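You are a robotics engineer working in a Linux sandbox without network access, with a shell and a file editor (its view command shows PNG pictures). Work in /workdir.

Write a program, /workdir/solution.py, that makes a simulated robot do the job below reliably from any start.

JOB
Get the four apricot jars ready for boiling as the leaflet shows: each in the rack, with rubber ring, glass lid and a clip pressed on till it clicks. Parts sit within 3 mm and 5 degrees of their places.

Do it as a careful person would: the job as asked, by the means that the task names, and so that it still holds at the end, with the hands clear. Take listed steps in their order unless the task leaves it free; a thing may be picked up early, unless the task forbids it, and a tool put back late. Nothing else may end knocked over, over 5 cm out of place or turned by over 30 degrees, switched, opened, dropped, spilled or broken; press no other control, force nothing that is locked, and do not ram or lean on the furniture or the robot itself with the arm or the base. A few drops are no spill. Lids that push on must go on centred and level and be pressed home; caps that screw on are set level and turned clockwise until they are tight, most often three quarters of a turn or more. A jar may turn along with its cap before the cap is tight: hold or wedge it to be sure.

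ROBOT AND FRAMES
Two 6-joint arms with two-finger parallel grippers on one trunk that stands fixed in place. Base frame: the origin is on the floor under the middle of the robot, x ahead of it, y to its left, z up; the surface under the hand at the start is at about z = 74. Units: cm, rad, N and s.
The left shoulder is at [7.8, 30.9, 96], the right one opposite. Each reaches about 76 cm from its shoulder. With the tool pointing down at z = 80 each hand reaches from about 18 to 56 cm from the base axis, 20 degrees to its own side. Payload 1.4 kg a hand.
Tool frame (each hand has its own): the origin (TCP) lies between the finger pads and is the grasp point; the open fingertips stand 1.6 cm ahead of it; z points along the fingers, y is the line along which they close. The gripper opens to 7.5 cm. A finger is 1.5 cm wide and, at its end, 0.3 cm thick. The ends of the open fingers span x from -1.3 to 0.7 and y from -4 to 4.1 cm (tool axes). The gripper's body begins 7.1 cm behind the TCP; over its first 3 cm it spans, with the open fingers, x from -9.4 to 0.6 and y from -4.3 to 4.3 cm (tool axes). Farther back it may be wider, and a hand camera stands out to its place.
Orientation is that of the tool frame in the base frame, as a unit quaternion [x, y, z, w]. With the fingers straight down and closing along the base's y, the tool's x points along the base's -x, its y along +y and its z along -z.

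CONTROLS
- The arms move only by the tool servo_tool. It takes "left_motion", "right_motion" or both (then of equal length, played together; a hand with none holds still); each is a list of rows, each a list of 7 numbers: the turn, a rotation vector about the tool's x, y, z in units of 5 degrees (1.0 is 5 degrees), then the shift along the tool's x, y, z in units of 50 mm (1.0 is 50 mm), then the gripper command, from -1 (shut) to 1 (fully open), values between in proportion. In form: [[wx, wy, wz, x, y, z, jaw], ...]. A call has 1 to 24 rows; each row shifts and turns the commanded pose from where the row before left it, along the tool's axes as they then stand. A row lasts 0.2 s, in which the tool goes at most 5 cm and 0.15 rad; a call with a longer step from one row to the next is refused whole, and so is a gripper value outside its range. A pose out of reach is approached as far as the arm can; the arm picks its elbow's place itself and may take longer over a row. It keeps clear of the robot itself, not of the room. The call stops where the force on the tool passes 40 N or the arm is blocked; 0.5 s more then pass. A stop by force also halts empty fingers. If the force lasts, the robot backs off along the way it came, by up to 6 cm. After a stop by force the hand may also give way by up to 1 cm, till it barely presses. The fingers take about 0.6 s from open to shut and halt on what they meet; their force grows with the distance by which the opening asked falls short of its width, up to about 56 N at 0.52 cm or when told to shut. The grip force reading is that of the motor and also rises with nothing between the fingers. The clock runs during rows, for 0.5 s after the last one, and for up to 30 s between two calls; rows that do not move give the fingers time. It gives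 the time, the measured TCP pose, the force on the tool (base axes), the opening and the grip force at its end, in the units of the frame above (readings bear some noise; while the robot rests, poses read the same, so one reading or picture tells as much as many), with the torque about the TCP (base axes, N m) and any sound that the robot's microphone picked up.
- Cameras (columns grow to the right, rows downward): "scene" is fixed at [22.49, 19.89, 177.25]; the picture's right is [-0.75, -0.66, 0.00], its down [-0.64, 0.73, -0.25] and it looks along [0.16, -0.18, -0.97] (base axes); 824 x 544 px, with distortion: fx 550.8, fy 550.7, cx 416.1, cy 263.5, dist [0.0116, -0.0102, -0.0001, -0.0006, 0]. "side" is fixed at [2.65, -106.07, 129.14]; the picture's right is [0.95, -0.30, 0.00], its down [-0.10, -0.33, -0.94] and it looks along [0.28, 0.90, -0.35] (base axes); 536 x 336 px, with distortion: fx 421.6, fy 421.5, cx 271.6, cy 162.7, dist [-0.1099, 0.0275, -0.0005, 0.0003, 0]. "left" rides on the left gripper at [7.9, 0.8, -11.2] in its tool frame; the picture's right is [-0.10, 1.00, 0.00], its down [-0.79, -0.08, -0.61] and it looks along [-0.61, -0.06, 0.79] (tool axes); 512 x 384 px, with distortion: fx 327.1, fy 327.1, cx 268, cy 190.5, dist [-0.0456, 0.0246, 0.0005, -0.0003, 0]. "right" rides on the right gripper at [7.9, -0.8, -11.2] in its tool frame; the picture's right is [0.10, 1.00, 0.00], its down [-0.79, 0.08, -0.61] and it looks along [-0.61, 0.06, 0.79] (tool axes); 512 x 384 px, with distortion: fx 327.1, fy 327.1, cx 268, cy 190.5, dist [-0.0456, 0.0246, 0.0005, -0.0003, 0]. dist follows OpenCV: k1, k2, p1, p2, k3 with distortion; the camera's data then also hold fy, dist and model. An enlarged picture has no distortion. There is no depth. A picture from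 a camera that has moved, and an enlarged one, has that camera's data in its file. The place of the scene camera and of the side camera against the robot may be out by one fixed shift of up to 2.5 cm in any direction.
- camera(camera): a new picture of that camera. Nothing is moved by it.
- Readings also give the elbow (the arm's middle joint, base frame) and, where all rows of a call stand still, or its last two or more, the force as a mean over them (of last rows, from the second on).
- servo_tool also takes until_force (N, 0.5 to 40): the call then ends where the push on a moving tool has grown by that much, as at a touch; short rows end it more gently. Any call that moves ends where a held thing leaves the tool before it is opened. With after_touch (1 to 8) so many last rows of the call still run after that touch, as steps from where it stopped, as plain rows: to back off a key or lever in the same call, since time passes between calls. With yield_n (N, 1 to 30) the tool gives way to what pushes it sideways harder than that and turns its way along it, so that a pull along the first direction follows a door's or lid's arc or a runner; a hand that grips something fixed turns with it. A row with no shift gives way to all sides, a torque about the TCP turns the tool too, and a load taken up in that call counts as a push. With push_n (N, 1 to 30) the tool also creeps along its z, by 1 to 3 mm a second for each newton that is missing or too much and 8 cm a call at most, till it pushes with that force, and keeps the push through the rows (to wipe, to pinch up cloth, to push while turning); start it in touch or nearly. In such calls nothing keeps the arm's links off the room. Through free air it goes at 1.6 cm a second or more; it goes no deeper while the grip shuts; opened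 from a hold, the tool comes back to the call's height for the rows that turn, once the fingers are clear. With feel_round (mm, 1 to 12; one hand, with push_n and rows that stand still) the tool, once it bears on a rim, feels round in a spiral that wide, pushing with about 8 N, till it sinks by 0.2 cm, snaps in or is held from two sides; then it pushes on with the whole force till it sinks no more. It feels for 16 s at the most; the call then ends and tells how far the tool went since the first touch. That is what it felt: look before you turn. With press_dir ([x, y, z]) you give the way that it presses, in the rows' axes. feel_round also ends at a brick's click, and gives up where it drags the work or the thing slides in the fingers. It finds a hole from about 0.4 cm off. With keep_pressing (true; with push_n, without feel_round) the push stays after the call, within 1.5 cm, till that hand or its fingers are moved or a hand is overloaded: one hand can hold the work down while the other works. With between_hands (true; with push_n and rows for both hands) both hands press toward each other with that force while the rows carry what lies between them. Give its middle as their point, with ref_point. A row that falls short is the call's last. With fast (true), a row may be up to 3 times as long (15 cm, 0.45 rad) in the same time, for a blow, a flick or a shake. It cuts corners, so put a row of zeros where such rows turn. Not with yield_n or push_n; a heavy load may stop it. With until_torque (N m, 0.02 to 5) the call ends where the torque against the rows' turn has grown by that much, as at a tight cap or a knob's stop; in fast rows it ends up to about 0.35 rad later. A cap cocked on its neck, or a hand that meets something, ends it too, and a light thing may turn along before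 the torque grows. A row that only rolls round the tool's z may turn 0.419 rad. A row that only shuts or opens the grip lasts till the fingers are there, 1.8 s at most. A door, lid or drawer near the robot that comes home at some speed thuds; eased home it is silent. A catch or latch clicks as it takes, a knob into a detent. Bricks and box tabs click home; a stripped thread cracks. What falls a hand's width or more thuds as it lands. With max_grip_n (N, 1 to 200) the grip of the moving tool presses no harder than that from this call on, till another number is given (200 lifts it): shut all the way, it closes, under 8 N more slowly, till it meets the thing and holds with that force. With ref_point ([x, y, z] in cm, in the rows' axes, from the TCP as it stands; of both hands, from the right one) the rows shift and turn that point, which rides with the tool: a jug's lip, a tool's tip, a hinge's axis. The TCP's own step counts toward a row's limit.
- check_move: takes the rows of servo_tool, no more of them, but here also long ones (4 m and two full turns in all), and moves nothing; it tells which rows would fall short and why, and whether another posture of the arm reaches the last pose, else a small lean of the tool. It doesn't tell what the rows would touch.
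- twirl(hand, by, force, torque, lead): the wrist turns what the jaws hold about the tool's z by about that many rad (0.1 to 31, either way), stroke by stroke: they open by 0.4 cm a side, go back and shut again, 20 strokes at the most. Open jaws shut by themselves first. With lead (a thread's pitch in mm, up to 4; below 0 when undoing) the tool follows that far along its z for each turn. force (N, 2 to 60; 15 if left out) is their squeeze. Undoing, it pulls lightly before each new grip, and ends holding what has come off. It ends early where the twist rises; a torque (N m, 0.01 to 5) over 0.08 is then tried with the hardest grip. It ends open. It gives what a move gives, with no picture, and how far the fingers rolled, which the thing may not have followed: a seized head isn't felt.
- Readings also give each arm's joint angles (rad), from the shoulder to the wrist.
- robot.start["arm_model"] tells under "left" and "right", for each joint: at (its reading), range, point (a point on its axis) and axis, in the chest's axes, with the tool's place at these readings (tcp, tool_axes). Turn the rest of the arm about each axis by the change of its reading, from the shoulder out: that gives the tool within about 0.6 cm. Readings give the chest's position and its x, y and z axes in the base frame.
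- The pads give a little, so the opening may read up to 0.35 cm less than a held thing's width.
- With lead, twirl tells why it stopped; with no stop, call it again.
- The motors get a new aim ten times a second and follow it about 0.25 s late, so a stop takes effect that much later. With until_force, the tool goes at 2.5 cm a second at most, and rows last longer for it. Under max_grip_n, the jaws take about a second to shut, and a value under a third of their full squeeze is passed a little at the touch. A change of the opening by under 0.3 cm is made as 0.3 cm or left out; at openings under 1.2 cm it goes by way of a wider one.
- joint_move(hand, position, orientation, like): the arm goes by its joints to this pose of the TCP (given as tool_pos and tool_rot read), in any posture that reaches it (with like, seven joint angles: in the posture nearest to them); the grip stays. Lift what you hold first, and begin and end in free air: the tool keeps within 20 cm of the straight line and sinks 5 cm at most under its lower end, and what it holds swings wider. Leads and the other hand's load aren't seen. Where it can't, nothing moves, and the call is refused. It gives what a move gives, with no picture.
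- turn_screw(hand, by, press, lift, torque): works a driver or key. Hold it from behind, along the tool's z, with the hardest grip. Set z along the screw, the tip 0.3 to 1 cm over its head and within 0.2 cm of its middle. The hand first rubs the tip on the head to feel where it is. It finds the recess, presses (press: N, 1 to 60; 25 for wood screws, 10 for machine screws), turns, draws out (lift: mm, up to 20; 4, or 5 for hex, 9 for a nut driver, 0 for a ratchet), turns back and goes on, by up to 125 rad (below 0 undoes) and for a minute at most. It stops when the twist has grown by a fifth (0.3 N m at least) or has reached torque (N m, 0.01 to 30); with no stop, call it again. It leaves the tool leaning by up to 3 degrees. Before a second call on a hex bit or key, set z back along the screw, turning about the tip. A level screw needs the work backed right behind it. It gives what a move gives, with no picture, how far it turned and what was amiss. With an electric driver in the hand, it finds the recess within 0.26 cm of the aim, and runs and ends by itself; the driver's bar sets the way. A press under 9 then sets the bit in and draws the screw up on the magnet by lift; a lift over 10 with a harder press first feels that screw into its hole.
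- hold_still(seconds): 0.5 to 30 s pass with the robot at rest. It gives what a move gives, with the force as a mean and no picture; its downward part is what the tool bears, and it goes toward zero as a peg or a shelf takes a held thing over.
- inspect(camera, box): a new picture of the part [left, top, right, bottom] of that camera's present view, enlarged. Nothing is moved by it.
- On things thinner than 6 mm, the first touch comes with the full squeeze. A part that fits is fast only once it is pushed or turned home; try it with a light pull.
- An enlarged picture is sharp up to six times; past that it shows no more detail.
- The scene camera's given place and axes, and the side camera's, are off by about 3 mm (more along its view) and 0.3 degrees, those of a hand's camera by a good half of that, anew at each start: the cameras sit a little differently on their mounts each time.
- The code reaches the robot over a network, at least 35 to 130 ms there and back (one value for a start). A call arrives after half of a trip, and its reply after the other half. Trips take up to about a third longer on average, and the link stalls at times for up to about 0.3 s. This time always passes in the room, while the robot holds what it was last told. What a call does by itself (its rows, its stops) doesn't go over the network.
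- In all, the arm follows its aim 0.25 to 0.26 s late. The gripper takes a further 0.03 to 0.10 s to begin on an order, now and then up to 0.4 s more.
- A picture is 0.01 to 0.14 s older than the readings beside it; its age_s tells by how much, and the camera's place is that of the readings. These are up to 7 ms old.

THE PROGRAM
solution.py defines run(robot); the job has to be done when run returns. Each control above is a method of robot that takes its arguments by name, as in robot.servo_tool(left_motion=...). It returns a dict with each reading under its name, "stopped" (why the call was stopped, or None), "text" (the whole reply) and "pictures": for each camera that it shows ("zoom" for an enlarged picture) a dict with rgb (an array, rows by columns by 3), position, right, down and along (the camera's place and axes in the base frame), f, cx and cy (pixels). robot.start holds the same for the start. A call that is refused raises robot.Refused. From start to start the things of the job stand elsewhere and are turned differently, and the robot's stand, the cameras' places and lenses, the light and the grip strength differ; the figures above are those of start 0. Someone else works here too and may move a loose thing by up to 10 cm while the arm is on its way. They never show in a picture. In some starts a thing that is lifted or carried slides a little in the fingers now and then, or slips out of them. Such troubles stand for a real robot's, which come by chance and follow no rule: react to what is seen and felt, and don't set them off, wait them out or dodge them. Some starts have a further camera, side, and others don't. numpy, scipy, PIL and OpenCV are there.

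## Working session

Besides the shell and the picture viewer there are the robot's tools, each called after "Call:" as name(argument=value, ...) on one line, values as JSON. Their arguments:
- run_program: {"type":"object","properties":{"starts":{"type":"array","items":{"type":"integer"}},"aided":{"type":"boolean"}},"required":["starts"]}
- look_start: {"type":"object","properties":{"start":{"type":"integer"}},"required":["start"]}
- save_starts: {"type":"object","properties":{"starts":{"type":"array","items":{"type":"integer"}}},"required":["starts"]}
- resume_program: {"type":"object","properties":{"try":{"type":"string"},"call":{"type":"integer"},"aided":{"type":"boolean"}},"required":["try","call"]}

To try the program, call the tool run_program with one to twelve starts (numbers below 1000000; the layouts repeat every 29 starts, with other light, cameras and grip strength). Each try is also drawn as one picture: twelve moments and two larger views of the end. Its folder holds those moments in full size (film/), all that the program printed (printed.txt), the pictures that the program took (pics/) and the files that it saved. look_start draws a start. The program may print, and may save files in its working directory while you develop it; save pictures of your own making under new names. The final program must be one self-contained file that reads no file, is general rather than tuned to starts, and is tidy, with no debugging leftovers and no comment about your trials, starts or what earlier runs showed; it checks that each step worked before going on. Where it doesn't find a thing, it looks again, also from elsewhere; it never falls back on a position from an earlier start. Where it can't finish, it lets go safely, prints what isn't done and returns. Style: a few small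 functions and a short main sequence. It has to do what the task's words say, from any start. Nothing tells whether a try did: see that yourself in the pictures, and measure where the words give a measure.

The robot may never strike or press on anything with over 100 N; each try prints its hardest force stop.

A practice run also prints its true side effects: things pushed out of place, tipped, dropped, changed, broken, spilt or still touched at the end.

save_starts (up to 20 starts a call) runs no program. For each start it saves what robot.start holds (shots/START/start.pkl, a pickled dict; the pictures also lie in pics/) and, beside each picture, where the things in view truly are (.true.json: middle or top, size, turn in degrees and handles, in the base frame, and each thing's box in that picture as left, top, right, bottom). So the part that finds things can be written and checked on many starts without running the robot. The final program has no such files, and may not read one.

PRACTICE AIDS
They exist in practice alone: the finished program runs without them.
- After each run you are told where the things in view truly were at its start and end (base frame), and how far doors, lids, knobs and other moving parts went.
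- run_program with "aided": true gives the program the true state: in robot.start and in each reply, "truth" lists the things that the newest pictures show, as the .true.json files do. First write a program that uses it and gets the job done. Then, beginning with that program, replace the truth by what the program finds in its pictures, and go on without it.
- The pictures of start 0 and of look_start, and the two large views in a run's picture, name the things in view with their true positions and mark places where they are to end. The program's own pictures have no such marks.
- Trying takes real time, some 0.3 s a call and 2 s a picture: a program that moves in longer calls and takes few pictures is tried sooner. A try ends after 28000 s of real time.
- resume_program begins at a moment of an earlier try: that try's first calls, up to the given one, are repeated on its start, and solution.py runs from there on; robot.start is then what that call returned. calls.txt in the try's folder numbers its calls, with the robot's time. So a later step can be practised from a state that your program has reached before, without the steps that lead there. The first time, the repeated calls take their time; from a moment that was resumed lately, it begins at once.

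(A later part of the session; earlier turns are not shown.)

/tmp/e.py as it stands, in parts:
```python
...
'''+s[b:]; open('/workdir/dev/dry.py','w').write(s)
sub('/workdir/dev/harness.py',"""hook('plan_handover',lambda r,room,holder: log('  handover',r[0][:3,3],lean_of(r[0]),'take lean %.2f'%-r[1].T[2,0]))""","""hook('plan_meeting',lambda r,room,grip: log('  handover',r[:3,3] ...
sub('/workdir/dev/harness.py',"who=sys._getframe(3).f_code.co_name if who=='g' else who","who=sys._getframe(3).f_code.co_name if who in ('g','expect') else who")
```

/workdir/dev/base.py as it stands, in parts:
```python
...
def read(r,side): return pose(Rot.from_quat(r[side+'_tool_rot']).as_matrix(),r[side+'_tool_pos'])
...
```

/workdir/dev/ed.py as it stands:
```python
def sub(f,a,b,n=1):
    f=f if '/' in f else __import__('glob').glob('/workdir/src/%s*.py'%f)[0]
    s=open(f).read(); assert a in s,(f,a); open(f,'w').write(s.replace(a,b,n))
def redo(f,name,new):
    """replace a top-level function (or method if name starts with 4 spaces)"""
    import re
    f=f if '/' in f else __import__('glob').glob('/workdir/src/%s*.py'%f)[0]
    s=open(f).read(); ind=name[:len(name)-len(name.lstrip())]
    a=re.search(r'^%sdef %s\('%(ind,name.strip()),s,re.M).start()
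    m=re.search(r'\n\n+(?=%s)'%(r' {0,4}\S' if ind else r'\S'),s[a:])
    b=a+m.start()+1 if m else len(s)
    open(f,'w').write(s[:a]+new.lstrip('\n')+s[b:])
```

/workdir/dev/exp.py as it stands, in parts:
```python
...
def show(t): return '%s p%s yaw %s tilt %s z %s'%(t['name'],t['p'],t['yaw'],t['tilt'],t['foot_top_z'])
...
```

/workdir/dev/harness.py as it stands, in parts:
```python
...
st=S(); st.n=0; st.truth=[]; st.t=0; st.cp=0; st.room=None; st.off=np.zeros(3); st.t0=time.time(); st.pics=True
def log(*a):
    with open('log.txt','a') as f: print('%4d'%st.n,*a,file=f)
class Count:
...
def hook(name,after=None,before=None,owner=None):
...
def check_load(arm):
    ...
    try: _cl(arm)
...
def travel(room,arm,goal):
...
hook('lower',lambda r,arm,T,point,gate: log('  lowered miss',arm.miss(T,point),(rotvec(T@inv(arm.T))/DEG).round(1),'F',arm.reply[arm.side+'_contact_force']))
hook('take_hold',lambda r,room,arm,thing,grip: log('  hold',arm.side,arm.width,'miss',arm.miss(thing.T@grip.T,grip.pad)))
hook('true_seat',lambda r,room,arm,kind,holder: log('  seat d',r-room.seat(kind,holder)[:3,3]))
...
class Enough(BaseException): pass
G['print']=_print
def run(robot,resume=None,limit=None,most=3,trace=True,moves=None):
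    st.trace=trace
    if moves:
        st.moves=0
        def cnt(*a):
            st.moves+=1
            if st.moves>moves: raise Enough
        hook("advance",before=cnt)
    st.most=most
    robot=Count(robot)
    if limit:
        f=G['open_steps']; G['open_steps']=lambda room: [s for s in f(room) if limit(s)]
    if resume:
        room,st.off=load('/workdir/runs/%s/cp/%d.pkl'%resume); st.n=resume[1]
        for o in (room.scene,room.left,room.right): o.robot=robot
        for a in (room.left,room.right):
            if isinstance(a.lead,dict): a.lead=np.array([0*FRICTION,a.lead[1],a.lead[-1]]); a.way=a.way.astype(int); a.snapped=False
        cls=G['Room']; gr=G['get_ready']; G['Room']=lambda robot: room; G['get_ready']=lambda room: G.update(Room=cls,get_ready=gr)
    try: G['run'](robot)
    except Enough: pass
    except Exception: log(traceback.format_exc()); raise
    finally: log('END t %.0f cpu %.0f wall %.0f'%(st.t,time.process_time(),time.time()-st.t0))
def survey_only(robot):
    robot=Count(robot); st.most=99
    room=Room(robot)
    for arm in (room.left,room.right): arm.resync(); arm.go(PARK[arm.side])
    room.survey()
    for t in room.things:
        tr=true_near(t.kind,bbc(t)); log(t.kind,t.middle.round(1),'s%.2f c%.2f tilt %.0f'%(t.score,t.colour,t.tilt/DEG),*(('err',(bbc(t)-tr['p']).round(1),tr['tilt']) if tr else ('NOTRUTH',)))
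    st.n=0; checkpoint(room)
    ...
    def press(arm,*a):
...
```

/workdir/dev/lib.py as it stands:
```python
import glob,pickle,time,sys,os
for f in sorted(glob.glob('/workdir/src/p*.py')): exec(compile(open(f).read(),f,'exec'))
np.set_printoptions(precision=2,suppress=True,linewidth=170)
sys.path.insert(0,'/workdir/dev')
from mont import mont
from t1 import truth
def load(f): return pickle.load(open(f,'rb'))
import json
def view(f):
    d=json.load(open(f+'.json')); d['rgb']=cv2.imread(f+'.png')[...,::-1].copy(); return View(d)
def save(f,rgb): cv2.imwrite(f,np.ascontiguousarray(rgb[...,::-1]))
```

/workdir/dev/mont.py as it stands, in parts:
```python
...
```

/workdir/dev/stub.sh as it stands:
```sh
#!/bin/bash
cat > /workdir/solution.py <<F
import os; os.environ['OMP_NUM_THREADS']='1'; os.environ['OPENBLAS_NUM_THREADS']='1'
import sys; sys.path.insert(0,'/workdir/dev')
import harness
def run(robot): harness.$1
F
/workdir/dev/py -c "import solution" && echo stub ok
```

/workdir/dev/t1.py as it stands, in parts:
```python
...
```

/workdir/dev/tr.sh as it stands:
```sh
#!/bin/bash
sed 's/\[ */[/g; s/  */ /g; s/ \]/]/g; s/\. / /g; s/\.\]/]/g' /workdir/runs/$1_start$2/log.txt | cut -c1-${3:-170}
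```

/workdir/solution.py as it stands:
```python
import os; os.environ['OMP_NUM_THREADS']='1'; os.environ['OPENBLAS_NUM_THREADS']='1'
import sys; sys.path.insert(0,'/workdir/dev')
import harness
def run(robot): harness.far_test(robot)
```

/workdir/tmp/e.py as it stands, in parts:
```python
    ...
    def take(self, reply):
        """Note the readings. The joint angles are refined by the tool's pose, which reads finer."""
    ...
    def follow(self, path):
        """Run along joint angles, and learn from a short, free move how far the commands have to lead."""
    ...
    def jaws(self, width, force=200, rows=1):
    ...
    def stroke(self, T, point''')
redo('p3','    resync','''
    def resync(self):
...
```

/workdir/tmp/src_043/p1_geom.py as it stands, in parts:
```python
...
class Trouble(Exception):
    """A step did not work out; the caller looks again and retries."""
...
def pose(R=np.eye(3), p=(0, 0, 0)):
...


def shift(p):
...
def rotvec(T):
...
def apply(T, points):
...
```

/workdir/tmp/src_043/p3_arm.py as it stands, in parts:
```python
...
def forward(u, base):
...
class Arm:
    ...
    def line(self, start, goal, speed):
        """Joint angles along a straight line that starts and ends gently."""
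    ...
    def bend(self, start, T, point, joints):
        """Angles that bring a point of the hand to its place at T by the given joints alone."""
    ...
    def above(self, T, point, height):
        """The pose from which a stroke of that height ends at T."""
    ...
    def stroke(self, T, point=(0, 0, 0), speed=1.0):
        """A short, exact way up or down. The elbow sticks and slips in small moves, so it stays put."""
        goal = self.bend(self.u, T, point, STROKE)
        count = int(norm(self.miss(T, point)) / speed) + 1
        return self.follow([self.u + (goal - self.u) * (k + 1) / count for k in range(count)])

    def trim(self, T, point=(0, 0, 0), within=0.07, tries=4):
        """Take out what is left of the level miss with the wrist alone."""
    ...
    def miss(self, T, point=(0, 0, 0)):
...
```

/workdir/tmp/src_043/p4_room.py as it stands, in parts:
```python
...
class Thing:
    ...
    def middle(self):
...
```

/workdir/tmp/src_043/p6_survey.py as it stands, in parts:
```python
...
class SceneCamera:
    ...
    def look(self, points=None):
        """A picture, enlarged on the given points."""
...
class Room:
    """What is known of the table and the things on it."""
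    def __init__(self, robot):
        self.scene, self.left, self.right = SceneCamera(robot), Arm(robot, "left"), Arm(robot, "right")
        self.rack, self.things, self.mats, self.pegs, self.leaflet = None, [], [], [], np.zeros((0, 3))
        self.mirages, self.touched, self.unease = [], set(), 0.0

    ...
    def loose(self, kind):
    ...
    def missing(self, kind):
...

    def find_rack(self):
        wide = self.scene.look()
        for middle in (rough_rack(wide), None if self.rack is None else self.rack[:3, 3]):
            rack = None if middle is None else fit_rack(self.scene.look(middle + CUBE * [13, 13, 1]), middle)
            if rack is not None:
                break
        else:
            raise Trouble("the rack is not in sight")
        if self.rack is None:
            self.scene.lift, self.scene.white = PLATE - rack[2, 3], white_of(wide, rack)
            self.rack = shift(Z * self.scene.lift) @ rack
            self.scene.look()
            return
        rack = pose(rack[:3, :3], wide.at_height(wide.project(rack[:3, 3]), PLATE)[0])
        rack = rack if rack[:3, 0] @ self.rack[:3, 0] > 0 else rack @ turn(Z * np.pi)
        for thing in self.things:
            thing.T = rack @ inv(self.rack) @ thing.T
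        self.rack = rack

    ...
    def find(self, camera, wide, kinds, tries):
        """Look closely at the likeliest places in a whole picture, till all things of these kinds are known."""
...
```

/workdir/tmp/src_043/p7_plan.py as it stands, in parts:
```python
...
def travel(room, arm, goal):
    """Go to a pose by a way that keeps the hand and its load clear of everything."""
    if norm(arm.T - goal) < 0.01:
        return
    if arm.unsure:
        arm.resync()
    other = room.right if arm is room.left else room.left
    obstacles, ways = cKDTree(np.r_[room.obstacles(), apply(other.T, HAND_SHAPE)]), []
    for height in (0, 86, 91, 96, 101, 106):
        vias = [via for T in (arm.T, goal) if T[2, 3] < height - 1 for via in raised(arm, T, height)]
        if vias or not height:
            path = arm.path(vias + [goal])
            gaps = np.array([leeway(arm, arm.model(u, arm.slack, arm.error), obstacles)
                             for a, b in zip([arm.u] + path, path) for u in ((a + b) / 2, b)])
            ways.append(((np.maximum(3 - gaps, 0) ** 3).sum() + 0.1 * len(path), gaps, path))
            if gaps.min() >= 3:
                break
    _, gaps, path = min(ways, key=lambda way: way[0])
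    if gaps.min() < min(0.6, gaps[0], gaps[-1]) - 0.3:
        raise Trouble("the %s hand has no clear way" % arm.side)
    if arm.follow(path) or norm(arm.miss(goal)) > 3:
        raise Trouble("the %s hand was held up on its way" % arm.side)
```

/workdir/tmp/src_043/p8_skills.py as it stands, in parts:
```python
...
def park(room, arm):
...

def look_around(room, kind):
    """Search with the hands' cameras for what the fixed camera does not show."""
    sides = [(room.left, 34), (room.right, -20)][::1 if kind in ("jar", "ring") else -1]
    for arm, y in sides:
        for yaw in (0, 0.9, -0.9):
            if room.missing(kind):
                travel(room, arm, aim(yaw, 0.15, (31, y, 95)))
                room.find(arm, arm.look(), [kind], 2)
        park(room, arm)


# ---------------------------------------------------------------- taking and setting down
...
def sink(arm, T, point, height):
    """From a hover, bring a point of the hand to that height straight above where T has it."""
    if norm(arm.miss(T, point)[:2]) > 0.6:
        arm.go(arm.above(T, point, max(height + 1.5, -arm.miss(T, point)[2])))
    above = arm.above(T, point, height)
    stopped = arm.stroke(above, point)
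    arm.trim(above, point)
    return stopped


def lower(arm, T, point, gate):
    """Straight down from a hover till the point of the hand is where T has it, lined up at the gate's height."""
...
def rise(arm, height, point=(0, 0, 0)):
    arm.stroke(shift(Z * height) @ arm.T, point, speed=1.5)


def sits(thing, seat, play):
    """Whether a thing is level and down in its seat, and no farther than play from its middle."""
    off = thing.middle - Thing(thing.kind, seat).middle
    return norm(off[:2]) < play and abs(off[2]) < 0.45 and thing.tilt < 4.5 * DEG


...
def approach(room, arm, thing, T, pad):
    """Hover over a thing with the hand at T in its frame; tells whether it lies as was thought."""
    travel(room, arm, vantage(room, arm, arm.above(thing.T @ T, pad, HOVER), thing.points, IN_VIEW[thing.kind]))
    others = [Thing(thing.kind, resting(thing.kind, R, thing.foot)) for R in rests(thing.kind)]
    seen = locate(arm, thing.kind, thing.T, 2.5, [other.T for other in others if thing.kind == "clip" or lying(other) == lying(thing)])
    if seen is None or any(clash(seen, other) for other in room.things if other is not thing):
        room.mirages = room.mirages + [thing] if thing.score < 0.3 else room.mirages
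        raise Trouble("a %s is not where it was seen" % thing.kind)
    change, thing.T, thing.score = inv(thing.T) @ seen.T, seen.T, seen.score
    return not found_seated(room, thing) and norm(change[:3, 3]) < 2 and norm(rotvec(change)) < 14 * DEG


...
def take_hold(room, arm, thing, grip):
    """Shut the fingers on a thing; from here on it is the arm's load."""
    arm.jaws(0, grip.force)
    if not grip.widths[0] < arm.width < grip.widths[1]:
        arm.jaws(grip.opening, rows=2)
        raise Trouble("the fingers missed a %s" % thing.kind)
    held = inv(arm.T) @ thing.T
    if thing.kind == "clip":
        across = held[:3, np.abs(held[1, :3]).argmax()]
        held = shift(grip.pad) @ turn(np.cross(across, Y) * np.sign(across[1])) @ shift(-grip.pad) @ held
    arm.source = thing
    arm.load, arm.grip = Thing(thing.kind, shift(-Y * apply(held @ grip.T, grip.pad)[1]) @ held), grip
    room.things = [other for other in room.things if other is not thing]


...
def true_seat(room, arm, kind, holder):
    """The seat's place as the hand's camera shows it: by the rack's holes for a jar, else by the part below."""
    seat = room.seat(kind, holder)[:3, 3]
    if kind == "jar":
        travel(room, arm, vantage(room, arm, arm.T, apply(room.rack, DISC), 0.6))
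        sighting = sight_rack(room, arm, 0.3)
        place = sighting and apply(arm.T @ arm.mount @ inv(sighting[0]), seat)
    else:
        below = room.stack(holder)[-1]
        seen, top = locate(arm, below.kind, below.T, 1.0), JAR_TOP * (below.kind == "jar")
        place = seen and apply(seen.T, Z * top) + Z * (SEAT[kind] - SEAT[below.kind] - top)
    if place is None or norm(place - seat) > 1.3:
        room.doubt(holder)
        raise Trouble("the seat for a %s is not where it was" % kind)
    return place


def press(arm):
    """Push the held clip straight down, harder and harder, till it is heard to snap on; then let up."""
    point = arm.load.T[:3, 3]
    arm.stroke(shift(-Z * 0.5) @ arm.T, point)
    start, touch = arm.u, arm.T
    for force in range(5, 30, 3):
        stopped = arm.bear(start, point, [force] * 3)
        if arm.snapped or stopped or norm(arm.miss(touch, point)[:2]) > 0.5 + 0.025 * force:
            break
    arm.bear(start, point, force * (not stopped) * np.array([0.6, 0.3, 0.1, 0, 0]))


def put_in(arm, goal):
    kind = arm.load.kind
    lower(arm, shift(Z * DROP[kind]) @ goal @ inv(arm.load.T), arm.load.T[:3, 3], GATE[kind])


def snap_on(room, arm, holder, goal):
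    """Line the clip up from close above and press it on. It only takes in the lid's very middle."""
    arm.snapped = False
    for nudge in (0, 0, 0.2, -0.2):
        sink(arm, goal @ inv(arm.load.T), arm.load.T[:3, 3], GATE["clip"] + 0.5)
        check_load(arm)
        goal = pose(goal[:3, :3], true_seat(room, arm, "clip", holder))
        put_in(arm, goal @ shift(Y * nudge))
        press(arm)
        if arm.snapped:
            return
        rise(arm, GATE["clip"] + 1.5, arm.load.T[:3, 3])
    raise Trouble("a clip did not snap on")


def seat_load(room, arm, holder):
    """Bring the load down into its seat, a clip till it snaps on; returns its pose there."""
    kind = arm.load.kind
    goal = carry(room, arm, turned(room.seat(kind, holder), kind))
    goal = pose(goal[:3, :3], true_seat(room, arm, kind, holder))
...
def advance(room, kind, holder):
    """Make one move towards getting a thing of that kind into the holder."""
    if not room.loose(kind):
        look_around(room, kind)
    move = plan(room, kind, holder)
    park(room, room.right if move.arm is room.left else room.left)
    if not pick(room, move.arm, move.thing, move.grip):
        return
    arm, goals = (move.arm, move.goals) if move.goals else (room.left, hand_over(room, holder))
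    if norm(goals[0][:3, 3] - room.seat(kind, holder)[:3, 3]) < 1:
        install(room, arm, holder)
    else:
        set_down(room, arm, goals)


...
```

```bash
cd /workdir && python3 - <<'E'
s=open('/workdir/tmp/e.py').read()
a=s.index("redo('p3','    resync'")
s=s[:a]+'''
redo('p3','    resync',"""
    def resync(self):
        \\"\\"\\"In free air, after a stop: command the present pose outright, so that the command is known again.\\"\\"\\"
        if self.unsure:
            self.take(self.robot.joint_move(hand=self.side, position=self.command[:3, 3].tolist(),
                                            orientation=Rotation.from_matrix(self.command[:3, :3]).as_quat().tolist()))
            self.unsure = False
""")
'''
open('/workdir/tmp/e.py','w').write(s)
E
cat >> tmp/e.py <<'E'
sub('p3','''        goal = self.bend(self.u, T, point, STROKE)
        count = int(norm(self.miss(T, point)) / speed) + 1
        return self.follow([self.u + (goal - self.u) * (k + 1) / count for k in range(count)])
''','''        change = self.bend(self.u, T, point, STROKE) - self.u
        change[(change * self.way < 0) & (np.abs(change) < 0.003)] = 0
        count = int(norm(self.miss(T, point)) / speed) + 1
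        return self.follow([self.u + change * (k + 1) / count for k in range(count)])
''')
sub('p6','''        self.rack, self.things, self.mats''','''        self.left.other, self.right.other = self.right, self.left
        self.rack, self.things, self.mats''')
sub('p7','''    if arm.unsure:
        arm.resync()
    other = room.right if arm is room.left else room.left
    obstacles, ways = cKDTree(np.r_[room.obstacles(), apply(other.T, HAND_SHAPE)]), []
''','''    arm.resync()
    obstacles, ways = cKDTree(np.r_[room.obstacles(), apply(arm.other.T, HAND_SHAPE)]), []
''')
sub('p8','park(room, room.right if move.arm is room.left else room.left)','park(room, move.arm.other)')
sub('p8','''    if norm(arm.miss(T, point)[:2]) > 0.6:
        arm.go(arm.above(T, point, max(height + 1.5, -arm.miss(T, point)[2])))
''','''    for limit in (1.5 * DEG, 2.3 * DEG):
        if arm.skew(T, point) > limit:
            arm.go(arm.above(T, point, max(height + 1.5, -arm.miss(T, point)[2])))
''')
sub('p8','''    arm.stroke(shift(Z * height) @ arm.T, point, speed=1.5)
''','''    arm.stroke(shift(Z * height) @ arm.T, point, speed=1.5)
    arm.resync()
''')
sub('p8','abs(off[2]) < 0.45','abs(off[2]) < 0.85')
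sub('p8','''        room.mirages = room.mirages + [thing] if thing.score < 0.3 else room.mirages
''','''        room.distrust(thing)
''')
sub('p8','''        arm.jaws(grip.opening, rows=2)
        raise Trouble("the fingers missed''','''        arm.jaws(grip.opening, rows=2)
        room.distrust(thing)
        raise Trouble("the fingers missed''')
sub('p6','''    def find_rack(self):''','''    def distrust(self, thing):
        """Note that a thing which showed only faintly may be an illusion."""
        if thing.score < 0.3:
            self.mirages.append(thing)

    def find_rack(self):''')
sub('p8','''        look_around(room, kind)
    move''','''        look_around(room, kind)
    if not room.loose(kind):
        room.mirages = []
    move''')
redo('p8','look_around','''
def look_around(room, kind):
    """Search with the hands' cameras for what the fixed camera does not show."""
    for arm, y in [(room.left, 32), (room.right, -28)][::1 if kind in ("jar", "ring") else -1]:
        for yaw in np.array([-1.6, -0.8, 0, 0.8, 1.6]) * np.sign(y):
            if room.missing(kind):
                with contextlib.suppress(Trouble):
                    travel(room, arm, aim(yaw, 0.15, (33, y, 95)))
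                    room.find(arm, arm.look(), [kind], 2)
        park(room, arm)
''')
sub('p8','''        place = seen and apply(seen.T, Z * top) + Z * (SEAT[kind] - SEAT[below.kind] - top)
    if place is None or norm(place - seat) > 1.3:
''','''        place = apply(seen.T, Z * top) + Z * (SEAT[kind] - SEAT[below.kind] - top) if seen and seen.tilt < 5.5 * DEG else None
    if place is None or norm(place - seat) > 1.3:
''')
sub('p8','''    arm.stroke(shift(-Z * 0.5) @ arm.T, point)
''','''    arm.stroke(shift(-Z * 0.8) @ arm.T, point)
''')
redo('p8','put_in','''
def slip_over(arm, T):
    """Lower the held clip till it hovers just over the lid's middle; False if a leg lands on the lid's edge."""
    hooks = apply(arm.load.T, -Z * 2.1)
    sink(arm, T, hooks, GATE["clip"])
    halfway = arm.above(T, hooks, 1.1)
    if arm.stroke(halfway, hooks, speed=0.7) or arm.miss(halfway, hooks)[2] < -0.6:
        return False
    close = shift(Z * 0.4) @ T
    arm.stroke(close, arm.load.T[:3, 3])
    arm.trim(close, arm.load.T[:3, 3], tries=3)
    return True
''')
redo('p8','snap_on','''
def snap_on(room, arm, holder, goal):
    """Line the clip up from close above and press it on. It only takes in the lid's very middle."""
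    arm.snapped, nudge = False, np.zeros(3)
    along, across = iter([0, 0.15, -0.15, 0.28, -0.28]), iter([0, 0.2, -0.2])
    while np.isfinite(nudge).all():
        sink(arm, goal @ inv(arm.load.T), arm.load.T[:3, 3], GATE["clip"] + 0.5)
        check_load(arm)
        goal = pose(goal[:3, :3], true_seat(room, arm, "clip", holder))
        if slip_over(arm, goal @ shift(nudge) @ inv(arm.load.T)):
            press(arm)
            nudge[1] = next(across, np.nan)
        else:
            nudge[0] = next(along, np.nan)
        if arm.snapped:
            return
        rise(arm, GATE["clip"] + 1.0 + (goal - arm.T @ arm.load.T)[2, 3], arm.load.T[:3, 3])
    raise Trouble("a clip did not snap on")
''')
sub('p8','''        put_in(arm, goal)
    return goal''','''        lower(arm, shift(Z * DROP[kind]) @ goal @ inv(arm.load.T), arm.load.T[:3, 3], GATE[kind])
    return goal''')
sub('/workdir/dev/harness.py','''        for a in (room.left,room.right):
            if isinstance''','''        room.left.other,room.right.other=room.right,room.left
        for a in (room.left,room.right):
            if fresh: a.lead=np.outer([0,1,-1],FRICTION)
            if isinstance''')
sub('/workdir/dev/harness.py','trace=True,moves=None):','trace=True,moves=None,fresh=False):')
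sub('/workdir/dev/harness.py',"hook('take_hold',","hook('slip_over',lambda r,arm,T: log('  slip',r,arm.miss(T,arm.load.T[:3,3]),(rotvec(T@inv(arm.T))/DEG).round(1),'F',arm.reply[arm.side+'_contact_force']))\nhook('take_hold',")
E
cat dev/py; dev/py tmp/e.py && cat dev/dry.py | sed -n 1,110p
```

```text
#!/bin/bash
cd /workdir; OMP_NUM_THREADS=1 OPENBLAS_NUM_THREADS=1 PYTHONPATH=/workdir/dev:$PYTHONPATH exec python "$@"
# ideal-arm dry run of the whole job
import lib, builtins
from lib import *
G=lib.__dict__
out=[]
def P(*a): out.append(' '.join(str(x) for x in a))
def lean_of(T): return 'yaw %.0f lean %.0f'%(wrap(heading(T[:3,1])-np.pi/2)/DEG,np.arccos(-T[2,2])/DEG)
class Rob: pass
def make(i,seed=0):
    rng=np.random.default_rng(100*seed+i)
    rb=Rob(); rb.start=load(f'shots/{i}/start.pkl'); r=Room(rb); T=truth(i)
    f='/workdir/tmp/fix%d.pkl'%i
    rk=[t for t in T if 'rack' in t['name']][0]; r.rack=pose(rot(Z*rk['yaw']*DEG),(*rk['centre'][:2],PLATE))
    if not os.path.exists(f):
        w=View(rb.start['pictures']['scene']); jr=[t for t in json.load(open(f'shots/{i}/pics/000_scene.true.json'))['things'] if t['name'].split()[-1] in ('ring','lid')]
        fit_=least_squares(lambda x:(View(w.picture,shift(x)@w.given).project(np.array([t['centre'] for t in jr]))-np.array([np.reshape(t['box'],(2,2)).mean(0) for t in jr])).ravel(),np.zeros(3))
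        w.T=shift(fit_.x)@w.given; w.white=white_of(w,r.rack)
        pickle.dump((find_mats(w),find_leaflet(w,r.rack)),open(f,'wb'))
    r.mats,r.leaflet=load(f)
    fix={6:(65.5,2,-2),14:(63.7,-9,-5),23:(59.7,0,-2),24:(57.7,1,0)}.get(i)
    if fix: r.leaflet=apply(pose(rot(Z*fix[2]*DEG),(fix[0],r.rack[1,3]+fix[1],TABLE)),[(0.45*z,y,z) for z in np.arange(0,30,1.8) for y in np.arange(-22,23,1.8)])
    for t in T:
        k=t['name'].split()[-1]
        if k=='rack': continue
        R=rot(Z*t['yaw']*DEG)
        if k=='clip': R=rot(Z*np.pi*rng.integers(2))@R@rot(X*t['tilt']*DEG)
        elif t['tilt']>45: R=R@rot(X*t['tilt']*DEG*rng.choice([-1,1]))
        elif t['tilt']>3:
            c=np.array(t['centre']); m=min(r.mats,key=lambda m:norm(m[0][:3,3]-c)); q=(c-m[0][:3,3])@m[0][:3,:2]; ax=np.argmax(np.abs(q)-m[1]); o=m[0][:3,ax]*np.sign(q[ax]); R=rot(np.cross(Z,o)*t['tilt']*DEG)
        r.things.append(Thing(k,resting(k,R,np.r_[t['centre'][:2],t['foot_top_z'][0]]),1.0))
    while r.missing('clip'):
        c=r.loose('clip')[0].middle+np.r_[rng.uniform(-5,25),rng.uniform(-10,10),0]; c[2]=r.floor(c)
        th=Thing('clip',resting('clip',rot(Z*rng.uniform(0,7))@rot(X*np.pi/2),c),1.0)
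        if cKDTree(r.obstacles()).query(th.points)[0].min()>3 and c[0]<60 and c[1]>-38 and np.ptp(r.floor(th.points))==0: r.things.append(th)
    if os.environ.get('FAR'):
        k,x=os.environ['FAR'].split(); th=max(r.loose(k),key=lambda t:t.middle[0]); th.T=shift(X*(float(x)-th.middle[0]))@th.T
        th.T=resting(k,np.eye(3),np.r_[th.middle[:2],r.floor(th.middle)])
    r.pegs=[t.points for t in r.loose('ring')]
    for a in (r.left,r.right): a.u=a.solve(PARK[a.side]); a.unsure=False
    return r
N=collections.Counter()
def follow(s,path,**k):
    N['rows']+=len(path); N['calls']+=1+len(path)//24
    if len(path): s.u=np.array(path[-1])
    return False
def jaws(s,w,force=200,rows=1): N['calls']+=1; s.asked=w; s.width=w if w else s.want
Arm.follow=follow; Arm.jaws=jaws; Arm.resync=lambda s: None; Arm.send=lambda s,*a,**k: False
_th=G['take_hold']
def take_hold(room,arm,thing,grip): arm.want=np.mean(grip.widths); _th(room,arm,thing,grip)
G['take_hold']=take_hold
def locate(arm,kind,T,*a,**k):
    N['calls']+=1; v=View(arm.wide.picture,arm.T@arm.mount); s=v.inside(v.project(Thing(kind,T).points)).mean()
    if s<0.7 and kind!='jar' or s<0.3: P('   poor view',sys._getframe(1).f_code.co_name,kind,'%.2f'%s)
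    return Thing(kind,T,1.0)
G['locate']=locate; G['check_load']=lambda arm: N.update(['calls']); G['press']=lambda arm: setattr(arm,'snapped',True)
G['sight_rack']=lambda room,arm,*a,**k: (arm.T@arm.mount,None); Room.survey=lambda s: None
_pl=G['plan']
def plan(room,k,h):
    m=_pl(room,k,h); N['moves']+=1
    if V: P(k,h,m.arm.side,m.thing.middle.round(0),'t%.0f'%(m.thing.tilt/DEG),lean_of(m.thing.T@m.grip.T),'r%.1f'%m.rating,*(() if m.goal is None else ('to',m.goal[:3,3].round(0),lean_of(m.goal@m.grip.T))))
    return m
G['plan']=plan
_ph=G['plan_meeting']
def plan_meeting(room,g):
    T=_ph(room,g)
    if V: P('    HO',T[:3,3].round(0),lean_of(T),'take',lean_of(T@room.right.load.T@g.T),'%.2f'%np.arccos(-g.T[2,2]))
    return T
G['plan_meeting']=plan_meeting
V=os.environ.get('V')
def job(i,seed=0):
    N.clear(); r=make(i,seed); t0=time.time()
    while open_steps(r) and N['moves']<40:
        k,h=open_steps(r)[0]; n=len(open_steps(r))
        try: advance(r,k,h)
        except Trouble as e:
            import traceback; tb=[f.name for f in traceback.extract_tb(sys.exc_info()[2])][2:]
            P('  !',k,h,e,'/'.join(tb),[t.middle.round(0) for t in r.loose(k)] if 'taken' in str(e) else '')
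            for o in (r.scene,r.left,r.right): o.robot=None
            pickle.dump(r,open('/workdir/tmp/fail%d_%s.pkl'%(i,k),'wb'))
            th=r.left.load or r.right.load
            if th: r.things.append(th)
            else: th=r.loose(k)[0]
            r.settle(th,h)
            for a in (r.left,r.right): a.u=a.solve(PARK[a.side]); a.load=None
    builtins.print('--',i,dict(N),'%.0fs'%(time.time()-t0),*['\n'+o for o in out],flush=True); out.clear()
if __name__=='__main__':
    for i in [int(a) for a in sys.argv[1:]]: job(i,int(os.environ.get('SEED',0)))
```

```bash
cd /workdir && dev/py dev/dry.py 4 23 2>&1 | tail; dev/tr.sh 043 4 230 | grep -n -B4 -A3 "STOP" | head -50
```

```text
-- 4 {'moves': 16, 'calls': 398, 'rows': 1742} 18s
-- 23 {'moves': 17, 'calls': 379, 'rows': 1537} 20s 
  ! clip 2 the clip cannot be set down as it is held set_down/carry 
919- 947 f stroke n4 want [0 -169 0 65 -0 -0] short [-1 1 7 -3 4 4] p [41.01 14.63 89.31] cmd [5 -18 -15 19 -6 -16] F [1.9, -0.4, -0.8]
920- 947 PLAN clip 1 right [50.8 -19.4 75] tilt 109 yaw -57 lean 16 r8.6 to [37.9 -11.2 75.6] yaw -260 lean 3 t 1527 cpu 127
921- 949 f travel n42 want [1796 -128 -273 252 -218 -1242] short [-6 -17 19 -2 -2 -4] p [14.92 62.5 100.04] cmd [0 16 -25 19 -13 -23] F [-0.8, -3.2, -2.2]
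922- 951 TEXT the right forearm leant on something, up to 50 N
923: 951 STOP stopped in row 15 (right hand): the arm was blocked; the commanded pose is now the measured one
924- 951 f travel n22 want [1256 903 -533 79 -219 1115] short [387 656 -656 120 -246 345] p [38.27 -37.02 89.7] cmd [-0 0 -1 1 -1 -1] F [3.4, 0.1, 0.3]
925- 951 TRAVEL the right hand was held up on its way goal [50.66 -19.07 81.93] [0.07 0.93 1.17 1.09 -0.29 1.08] at [38.27 -37.02 89.7] [-0.32 0.28 1.82 0.97 -0.05 0.73]
926- 951 TROUBLE/PRINT the right hand was held up on its way
--
929- 957 rack [46.68 18.59 74.9] -10.2 [1.37 -0.64 0]
930- 958 SURVEY [('jar', 0, 0), ('ring', 0, 0), ('lid', 0, 0), ('clip', 1, 0)]
931- 958 PLAN clip 1 right [50.8 -19.4 75.1] tilt 109 yaw -57 lean 16 r8.8 to [37.9 -11.2 75.6] yaw -260 lean 3 t 1550 cpu 128
932- 960 TEXT the right forearm leant on something, up to 35 N
933: 960 STOP stopped in row 15 (right hand): the arm was blocked; the commanded pose is now the measured one
934- 960 f travel n22 want [1245 886 -524 79 -217 1128] short [385 657 -658 120 -245 357] p [38.19 -36.93 89.73] cmd [-0 -1 1 -1 -0 -0] F [3.3, -0.1, 1.2]
935- 960 TRAVEL the right hand was held up on its way goal [50.62 -19.05 81.92] [0.07 0.93 1.17 1.09 -0.29 1.07] at [38.19 -36.93 89.73] [-0.32 0.27 1.83 0.97 -0.05 0.72]
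936- 960 TROUBLE/PRINT the right hand was held up on its way
--
940- 966 rack [46.68 18.59 74.9] -10.2 [1.37 -0.64 0]
941- 967 SURVEY [('jar', 0, 0), ('ring', 0, 0), ('lid', 0, 0), ('clip', 1, 0)]
942- 967 PLAN clip 1 right [50.8 -19.4 75] tilt 109 yaw -57 lean 16 r9.1 to [37.9 -11.2 75.6] yaw -260 lean 3 t 1565 cpu 130
943- 969 TEXT the right forearm leant on something, up to 23 N
944: 969 STOP stopped in row 15 (right hand): the arm was blocked; the commanded pose is now the measured one
945- 969 f travel n22 want [1243 884 -521 73 -220 1127] short [357 627 -625 121 -239 333] p [39.39 -36.22 89.55] cmd [-0 -0 1 -1 -1 -1] F [2.9, -0.3, 0.8]
946- 969 TRAVEL the right hand was held up on its way goal [50.64 -19.09 81.83] [0.07 0.93 1.17 1.09 -0.29 1.07] at [39.39 -36.22 89.55] [-0.29 0.31 1.79 0.97 -0.05 0.74]
947- 969 TROUBLE/PRINT the right hand was held up on its way
--
950- 975 rack [46.68 18.59 74.9] -10.2 [1.37 -0.64 0]
951- 976 SURVEY [('jar', 0, 0), ('ring', 0, 0), ('lid', 0, 0), ('clip', 1, 0)]
952- 976 PLAN clip 1 right [50.8 -19.4 75] tilt 109 yaw -57 lean 22 r9.1 to [37.9 -11.2 75.6] yaw -260 lean 3 t 1580 cpu 132
953- 978 TEXT the right forearm leant on something, up to 11 N
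954: 978 STOP stopped in row 15 (right hand): the arm was blocked (hand on something outside); the commanded pose is now the measured one
955- 978 f travel n22 want [1215 966 -632 175 -302 1083] short [363 666 -655 125 -286 269] p [39.33 -36.63 90.42] cmd [-0 2 -2 2 -1 -0] F [3.7, -0.3, 1.6]
956- 978 TRAVEL the right hand was held up on its way goal [50.68 -19.14 81.84] [0.05 1.01 1.06 1.18 -0.38 1.03] at [39.33 -36.63 90.42] [-0.32 0.35 1.72 1.06 -0.09 0.76]
957- 978 TROUBLE/PRINT the right hand was held up on its way
--
960- 984 rack [46.68 18.59 74.9] -10.2 [1.37 -0.64 0]
961- 985 SURVEY [('jar', 0, 0), ('ring', 0, 0), ('lid', 0, 0), ('clip', 1, 0)]
962- 985 PLAN clip 1 right [50.9 -19.4 75] tilt 109 yaw -57 lean 16 r9.1 to [37.9 -11.2 75.6] yaw -260 lean 3 t 1596 cpu 133
963- 987 TEXT the right forearm leant on something, up to 41 N
964: 987 STOP stopped in row 15 (right hand): the arm was blocked; the commanded pose is now the measured one
965- 987 f travel n22 want [1242 894 -525 69 -225 1121] short [380 645 -639 114 -249 350] p [38.64 -36.99 89.72] cmd [-0 -0 1 -1 -1 -1] F [1.2, -2.1, -1.4]
966- 987 TRAVEL the right hand was held up on its way goal [50.66 -19.12 81.78] [0.07 0.93 1.17 1.08 -0.3 1.07] at [38.64 -36.99 89.72] [-0.32 0.29 1.81 0.97 -0.05 0.72]
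967- 987 TROUBLE/PRINT the right hand was held up on its way
--
970- 993 rack [46.68 18.59 74.9] -10.2 [1.37 -0.64 0]
971- 994 SURVEY [('jar', 0, 0), ('ring', 0, 0), ('lid', 0, 0), ('clip', 1, 0)]
972- 994 PLAN clip 1 right [50.8 -19.4 75] tilt 109 yaw -57 lean 16 r9.2 to [37.9 -11.2 75.6] yaw -260 lean 3 t 1610 cpu 135
973- 996 TEXT the right forearm leant on something, up to 14 N
974: 996 STOP stopped in row 15 (right hand): the arm was blocked; the commanded pose is now the measured one
```

```bash
cd /workdir && ls runs/043_start4/film runs/043_start4/pics | head -30; ls shots/4/pics; dev/py - <<'E'
from lib import *
s=load('shots/4/start.pkl')
for k,p in s['pictures'].items(): print(k,p['position'],p['along'])
print(s['chest position'])
E
dev/py dev/mont.py tmp/m.png 2 800 runs/043_start4/film/10_*.png runs/043_start4/film/11_*.png
```

```text
runs/043_start4/film:
00_0s.png
01_45s.png
02_105s.png
03_216s.png
04_334s.png
05_511s.png
06_700s.png
07_853s.png
08_1056s.png
09_1339s.png
10_1566s.png
11_1617s.png

runs/043_start4/pics:
000_left.json
000_left.png
000_right.json
000_right.png
000_scene.json
000_scene.png
000_side.json
000_side.png
007_scene.json
007_scene.png
008_zoom.json
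008_zoom.png
009_scene.json
009_scene.png
010_zoom.json
000_left.json
000_left.png
000_left.true.json
000_right.json
000_right.png
000_right.true.json
000_scene.json
000_scene.png
000_scene.true.json
000_side.json
000_side.png
000_side.true.json
scene [ 22.18  21.21 179.76] [ 0.18 -0.04 -0.98]
right [ 22.31 -15.02 111.96] [ 0.61  0.06 -0.79]
left [ 21.38  16.84 111.54] [ 0.61 -0.08 -0.79]
side [  5.32 131.31 126.09] [ 0.27 -0.9  -0.33]
[0.01, 0.01, 95.99]
```

View /workdir/tmp/m.png

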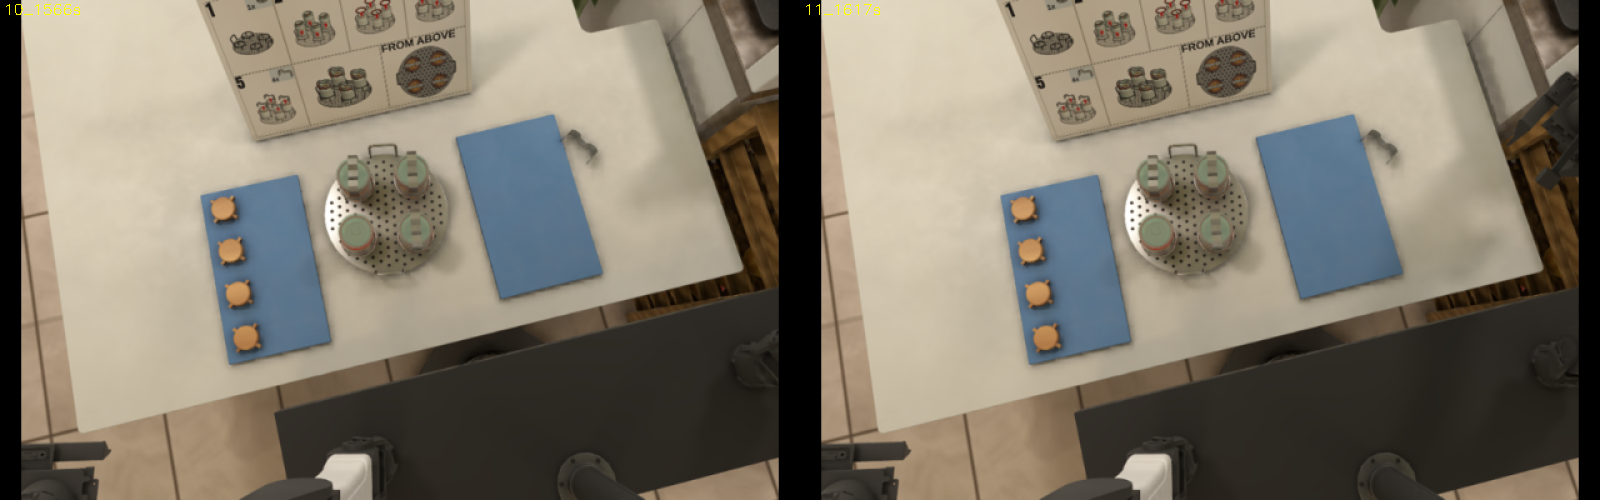

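```bash
cd /workdir && dev/py dev/mont.py tmp/m.png 2 800 shots/4/pics/000_side.png shots/4/pics/000_scene.png
```

```text
(no output)
```

View /workdir/tmp/m.png

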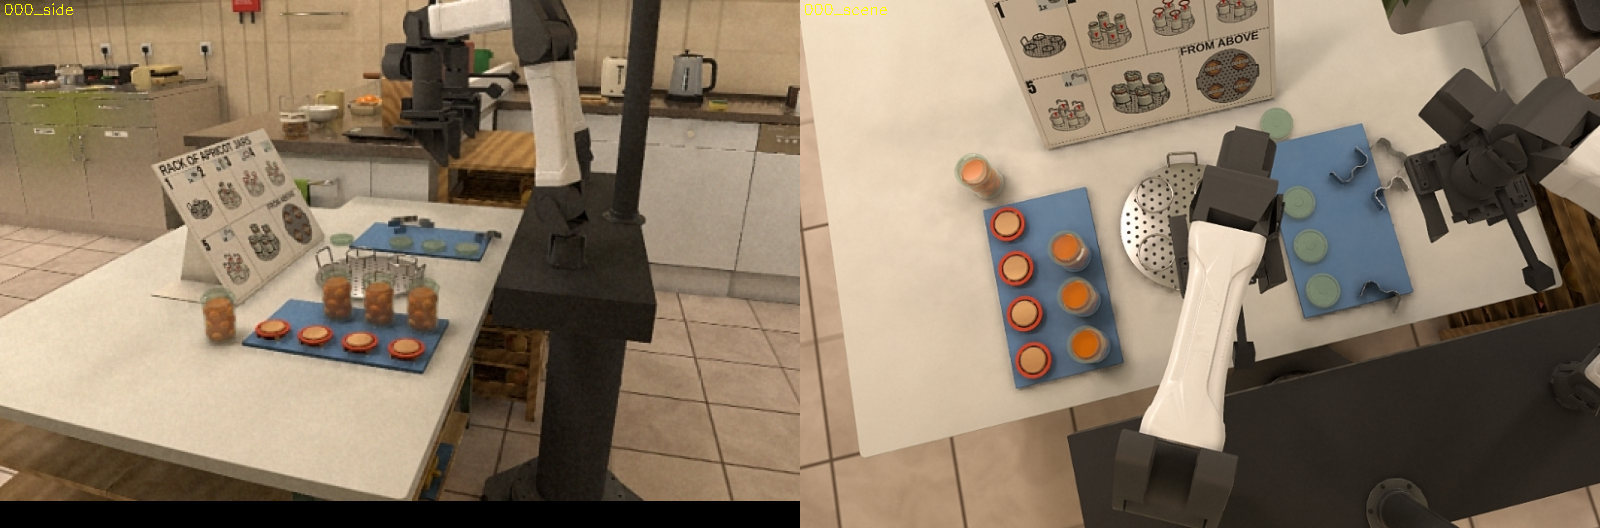

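```bash
cd /workdir && cat >> dev/harness.py <<'E'
def path_test(robot):
    robot=Count(robot); st.most=99; st.trace=True
    room=Room(robot); arm=room.right
    for a in (room.left,room.right): a.resync(); a.go(PARK[a.side])
    goal=np.array([0.07,0.93,1.17,1.09,-0.29,1.08]); start=arm.u
    path=arm.line(arm.u,goal,3.5)
    for u in path: log(u,forward(u,arm.base)[:3,3])
    r=arm.follow(path); log('fast',r,arm.u)
    for c in robot.start['pictures']: robot.camera(camera=c)
    arm.resync(); arm.go(PARK['right'])
    for k in range(0,len(path),2):
        r=arm.follow(path[k:k+2]); log('slow',k,r,arm.u)
        if r: break
E
dev/stub.sh 'path_test(robot)'
```

```text
stub ok
```

Call:
run_program(starts=[4,8])

```text
start 4: the program ran to its end; ended at 28 s after 17 calls; force stops 0; side effects: none; picture: runs/046_start4/film.png
truly, at the start (base frame, cm): boiling rack middle [45.3, 19.2, 76.4], turned -10.0 degrees; apricot jar middle [28.8, 38.7, 79.0], turned -90.0 degrees; rubber ring middle [28.8, 48.5, 75.9], turned -90.0 degrees; glass lid middle [28.8, -0.5, 75.4], turned -90.0 degrees; apricot jar middle [36.6, 38.7, 79.0], turned -90.0 degrees; rubber ring middle [36.6, 48.5, 75.9], turned -90.0 degrees; glass lid middle [36.6, -0.5, 75.4], turned -90.0 degrees; apricot jar middle [44.4, 38.7, 79.0], turned -90.0 degrees; rubber ring middle [44.4, 48.5, 75.9], turned -90.0 degrees; glass lid middle [44.4, -0.5, 75.4], turned -90.0 degrees; apricot jar middle [60.7, 51.0, 78.2], turned 177.0 degrees; rubber ring middle [52.2, 48.5, 75.9], turned -90.0 degrees; glass lid middle [59.4, -0.7, 74.6], turned -19.0 degrees; spring clip middle [25.6, -9.6, 75.6], turned 52.0 degrees; spring clip middle [48.5, -10.8, 75.6], turned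 -58.0 degrees; spring clip middle [49.1, -18.4, 75.3], turned 35.0 degrees
truly, at the end (base frame, cm): boiling rack middle [45.3, 19.2, 76.4], turned -10.0 degrees; apricot jar middle [28.8, 38.7, 79.0], turned -90.0 degrees; rubber ring middle [28.8, 48.5, 75.9], turned -90.0 degrees; glass lid middle [28.8, -0.5, 75.4], turned -90.0 degrees; apricot jar middle [36.6, 38.7, 79.0], turned -90.0 degrees; rubber ring middle [36.6, 48.5, 75.9], turned -90.0 degrees; glass lid middle [36.6, -0.5, 75.4], turned -90.0 degrees; apricot jar middle [44.4, 38.7, 79.0], turned -90.0 degrees; rubber ring middle [44.4, 48.5, 75.9], turned -90.0 degrees; glass lid middle [44.4, -0.5, 75.4], turned -90.0 degrees; apricot jar middle [60.7, 51.0, 78.2], turned 177.0 degrees; rubber ring middle [52.2, 48.5, 75.9], turned -90.0 degrees; glass lid middle [59.4, -0.7, 74.6], turned -19.0 degrees; spring clip middle [25.6, -9.6, 75.6], turned 52.0 degrees; spring clip middle [48.5, -10.8, 75.6], turned -58.0 degrees; spring clip middle [49.1, -18.4, 75.3], turned 35.0 degrees

start 8: the program ran to its end; ended at 35 s after 21 calls; force stops 0; side effects: none; picture: runs/046_start8/film.png
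truly, at the start (base frame, cm): boiling rack middle [51.8, 12.5, 76.4], turned -90.0 degrees; apricot jar middle [32.8, 34.9, 79.0], turned -94.0 degrees; rubber ring middle [33.5, 44.6, 75.9], turned -94.0 degrees; glass lid middle [30.8, -2.7, 75.3], turned -156.0 degrees; apricot jar middle [40.6, 34.3, 79.0], turned -94.0 degrees; rubber ring middle [41.3, 44.1, 75.9], turned -94.0 degrees; glass lid middle [40.4, -6.3, 75.4], turned -89.0 degrees; apricot jar middle [48.4, 33.8, 79.0], turned -94.0 degrees; rubber ring middle [49.1, 43.5, 75.9], turned -94.0 degrees; glass lid middle [48.2, -6.2, 75.4], turned -89.0 degrees; apricot jar middle [65.9, 40.2, 78.2], turned 178.0 degrees; rubber ring middle [56.9, 43.0, 75.9], turned -94.0 degrees; glass lid middle [66.6, -12.1, 74.6], turned 104.0 degrees; spring clip middle [36.8, -13.7, 75.6], turned 121.0 degrees; spring clip middle [40.8, -21.9, 75.5], turned -118.0 degrees; spring clip middle [44.4, -14.1, 75.6], turned 150.0 degrees
truly, at the end (base frame, cm): boiling rack middle [51.8, 12.5, 76.4], turned -90.0 degrees; apricot jar middle [32.8, 34.9, 79.0], turned -94.0 degrees; rubber ring middle [33.5, 44.6, 75.9], turned -94.0 degrees; glass lid middle [30.8, -2.7, 75.3], turned -156.0 degrees; apricot jar middle [40.6, 34.3, 79.0], turned -94.0 degrees; rubber ring middle [41.3, 44.1, 75.9], turned -94.0 degrees; glass lid middle [40.4, -6.3, 75.4], turned -89.0 degrees; apricot jar middle [48.4, 33.8, 79.0], turned -94.0 degrees; rubber ring middle [49.1, 43.5, 75.9], turned -94.0 degrees; glass lid middle [48.2, -6.2, 75.4], turned -89.0 degrees; apricot jar middle [65.9, 40.2, 78.2], turned 178.0 degrees; rubber ring middle [56.9, 43.0, 75.9], turned -94.0 degrees; glass lid middle [66.6, -12.1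, 74.6], turned 104.0 degrees; spring clip middle [36.8, -13.7, 75.6], turned 121.0 degrees; spring clip middle [40.8, -21.9, 75.5], turned -118.0 degrees; spring clip middle [44.4, -14.1, 75.6], turned 150.0 degrees
```

```bash
cd /workdir && dev/tr.sh 046 4 200 | sed -n 3,60p | grep -v "^ *4 \[" ; echo; dev/tr.sh 046 8 200 | grep "fast\|STOP\|TEXT\|slow 2"; dev/tr.sh 046 4 | grep "^ *4 \[" | sed -n '8,18p'; ls runs/046_start4/pics
```

```text
 5 f path_test n21 want [1176 839 -493 42 -289 1084] short [1 0 -4 -4 -3 -1] p [49.32 -18.54 82.41] cmd [6 27 -23 12 -17 11] F [-4.7, -0.9, 0.3]
 5 fast False [0.07 0.93 1.17 1.09 -0.29 1.08]
 10 TEXT the right forearm leant on something, up to 22 N
 10 STOP stopped in row 11 (right hand): the arm was blocked; the commanded pose is now the measured one
 10 f go n21 want [-1177 -843 480 -42 284 -1088] short [-862 -248 -138 29 45 -778] p [37.31 -33.87 89.25] cmd [-0 -0 0 -0 0 -0] F [-2.5, -0.4, -0.5]
 11 TEXT the right forearm leant on something, up to 16 N
 11 f path_test n2 want [-778 -262 -74 26 65 -700] short [4 -2 -15 3 -22 -25] p [22.26 -57.37 98.12] cmd [9 -24 4 19 -8 -13] F [0.5, -2.2, 0.8]
 11 slow 0 False [-1.03 0.07 1.73 1.05 0.04 0.09]
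 12 f path_test n2 want [106 -11 39 4 -7 70] short [3 -7 -21 4 -7 -15] p [24.4 -54.16 96.59] cmd [8 -28 -2 19 7 -3] F [1.2, -2.7, 0.5]
 12 slow 2 False [-0.93 0.07 1.79 1.05 0.04 0.18]
 13 f path_test n2 want [139 3 28 2 1 113] short [-3 -20 -13 9 1 -12] p [27.43 -50.36 94.89] cmd [2 1 6 -7 15 -0] F [-0.7, -0.5, 1.2]
 13 slow 4 False [-0.78 0.09 1.84 1.04 0.04 0.3]
 14 f path_test n2 want [163 27 15 2 -8 146] short [-6 -21 -13 11 12 -15] p [30.78 -45.44 92.93] cmd [-1 -0 6 -5 -2 -3] F [0.7, -1.1, 1.5]
 14 slow 6 False [-0.62 0.14 1.86 1.03 0.02 0.47]
 15 f path_test n2 want [171 72 -26 -4 -23 153] short [-9 -24 4 10 12 -16] p [34.77 -40.17 91.04] cmd [-4 -3 -15 -6 -2 -4] F [-2.9, 0.2, -1.0]
 15 slow 8 False [-0.43 0.24 1.83 1.01 -0.02 0.63]
 16 TEXT the right forearm leant on something, up to 16 N
 16 f path_test n2 want [152 109 -62 -7 -44 134] short [41 23 18 -42 -16 -27] p [37.56 -36.49 90.49] cmd [46 45 -1 -58 -30 -15] F [-12.8, -1.6, -1.5]
 16 slow 10 False [-0.32 0.32 1.76 1.05 -0.04 0.8]
 17 TEXT the right forearm leant on something, up to 29 N
 17 STOP stopped in row 3 (right hand): the arm was blocked (hand on something outside); the commanded pose is now the measured one
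 17 f path_test n2 want [170 173 -94 -48 -79 89] short [163 143 -26 -147 -84 19] p [37.41 -36.1 91.35] cmd [-0 0 -1 1 0 -0] F [-1.6, -1.6, 0.1]
 17 slow 12 stopped in row 3 (right hand): the arm was blocked (hand on something outside); the commanded pose is now the measured one [-0.32 0.35 1.69 1.15 -0.04 0.87]

 5 fast False [0.07 0.93 1.18 1.09 -0.29 1.08]
 12 slow 2 False [-0.92 0.07 1.77 1.06 0.04 0.16]
 21 slow 20 False [0.07 0.93 1.17 1.09 -0.29 1.08]
 4 [-0.62 0.12 1.85 1.04 0.03 0.45] [30.65 -45.86 93.81]
 4 [-0.53 0.16 1.85 1.03 0.02 0.53] [32.45 -43.25 92.73]
 4 [-0.44 0.21 1.84 1.02 -0.01 0.62] [34.31 -40.54 91.61]
 4 [-0.36 0.27 1.81 1.02 -0.03 0.7] [36.2 -37.79 90.48]
 4 [-0.28 0.34 1.77 1.01 -0.06 0.77] [38.06 -35.08 89.36]
 4 [-0.21 0.42 1.72 1 -0.09 0.83] [39.86 -32.47 88.28]
 4 [-0.15 0.49 1.66 1 -0.12 0.89] [41.55 -30.02 87.27]
 4 [-0.1 0.57 1.59 1 -0.15 0.93] [43.1 -27.76 86.33]
 4 [-0.06 0.64 1.52 1.01 -0.18 0.97] [44.49 -25.73 85.49]
 4 [-0.03 0.7 1.45 1.02 -0.21 1] [45.73 -23.93 84.75]
 4 [0 0.77 1.38 1.04 -0.23 1.02] [46.82 -22.34 84.09]
000_left.json
000_left.png
000_right.json
000_right.png
000_scene.json
000_scene.png
000_side.json
000_side.png
008_scene.json
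008_scene.png
009_right.json
009_right.png
010_left.json
010_left.png
011_side.json
011_side.png
```

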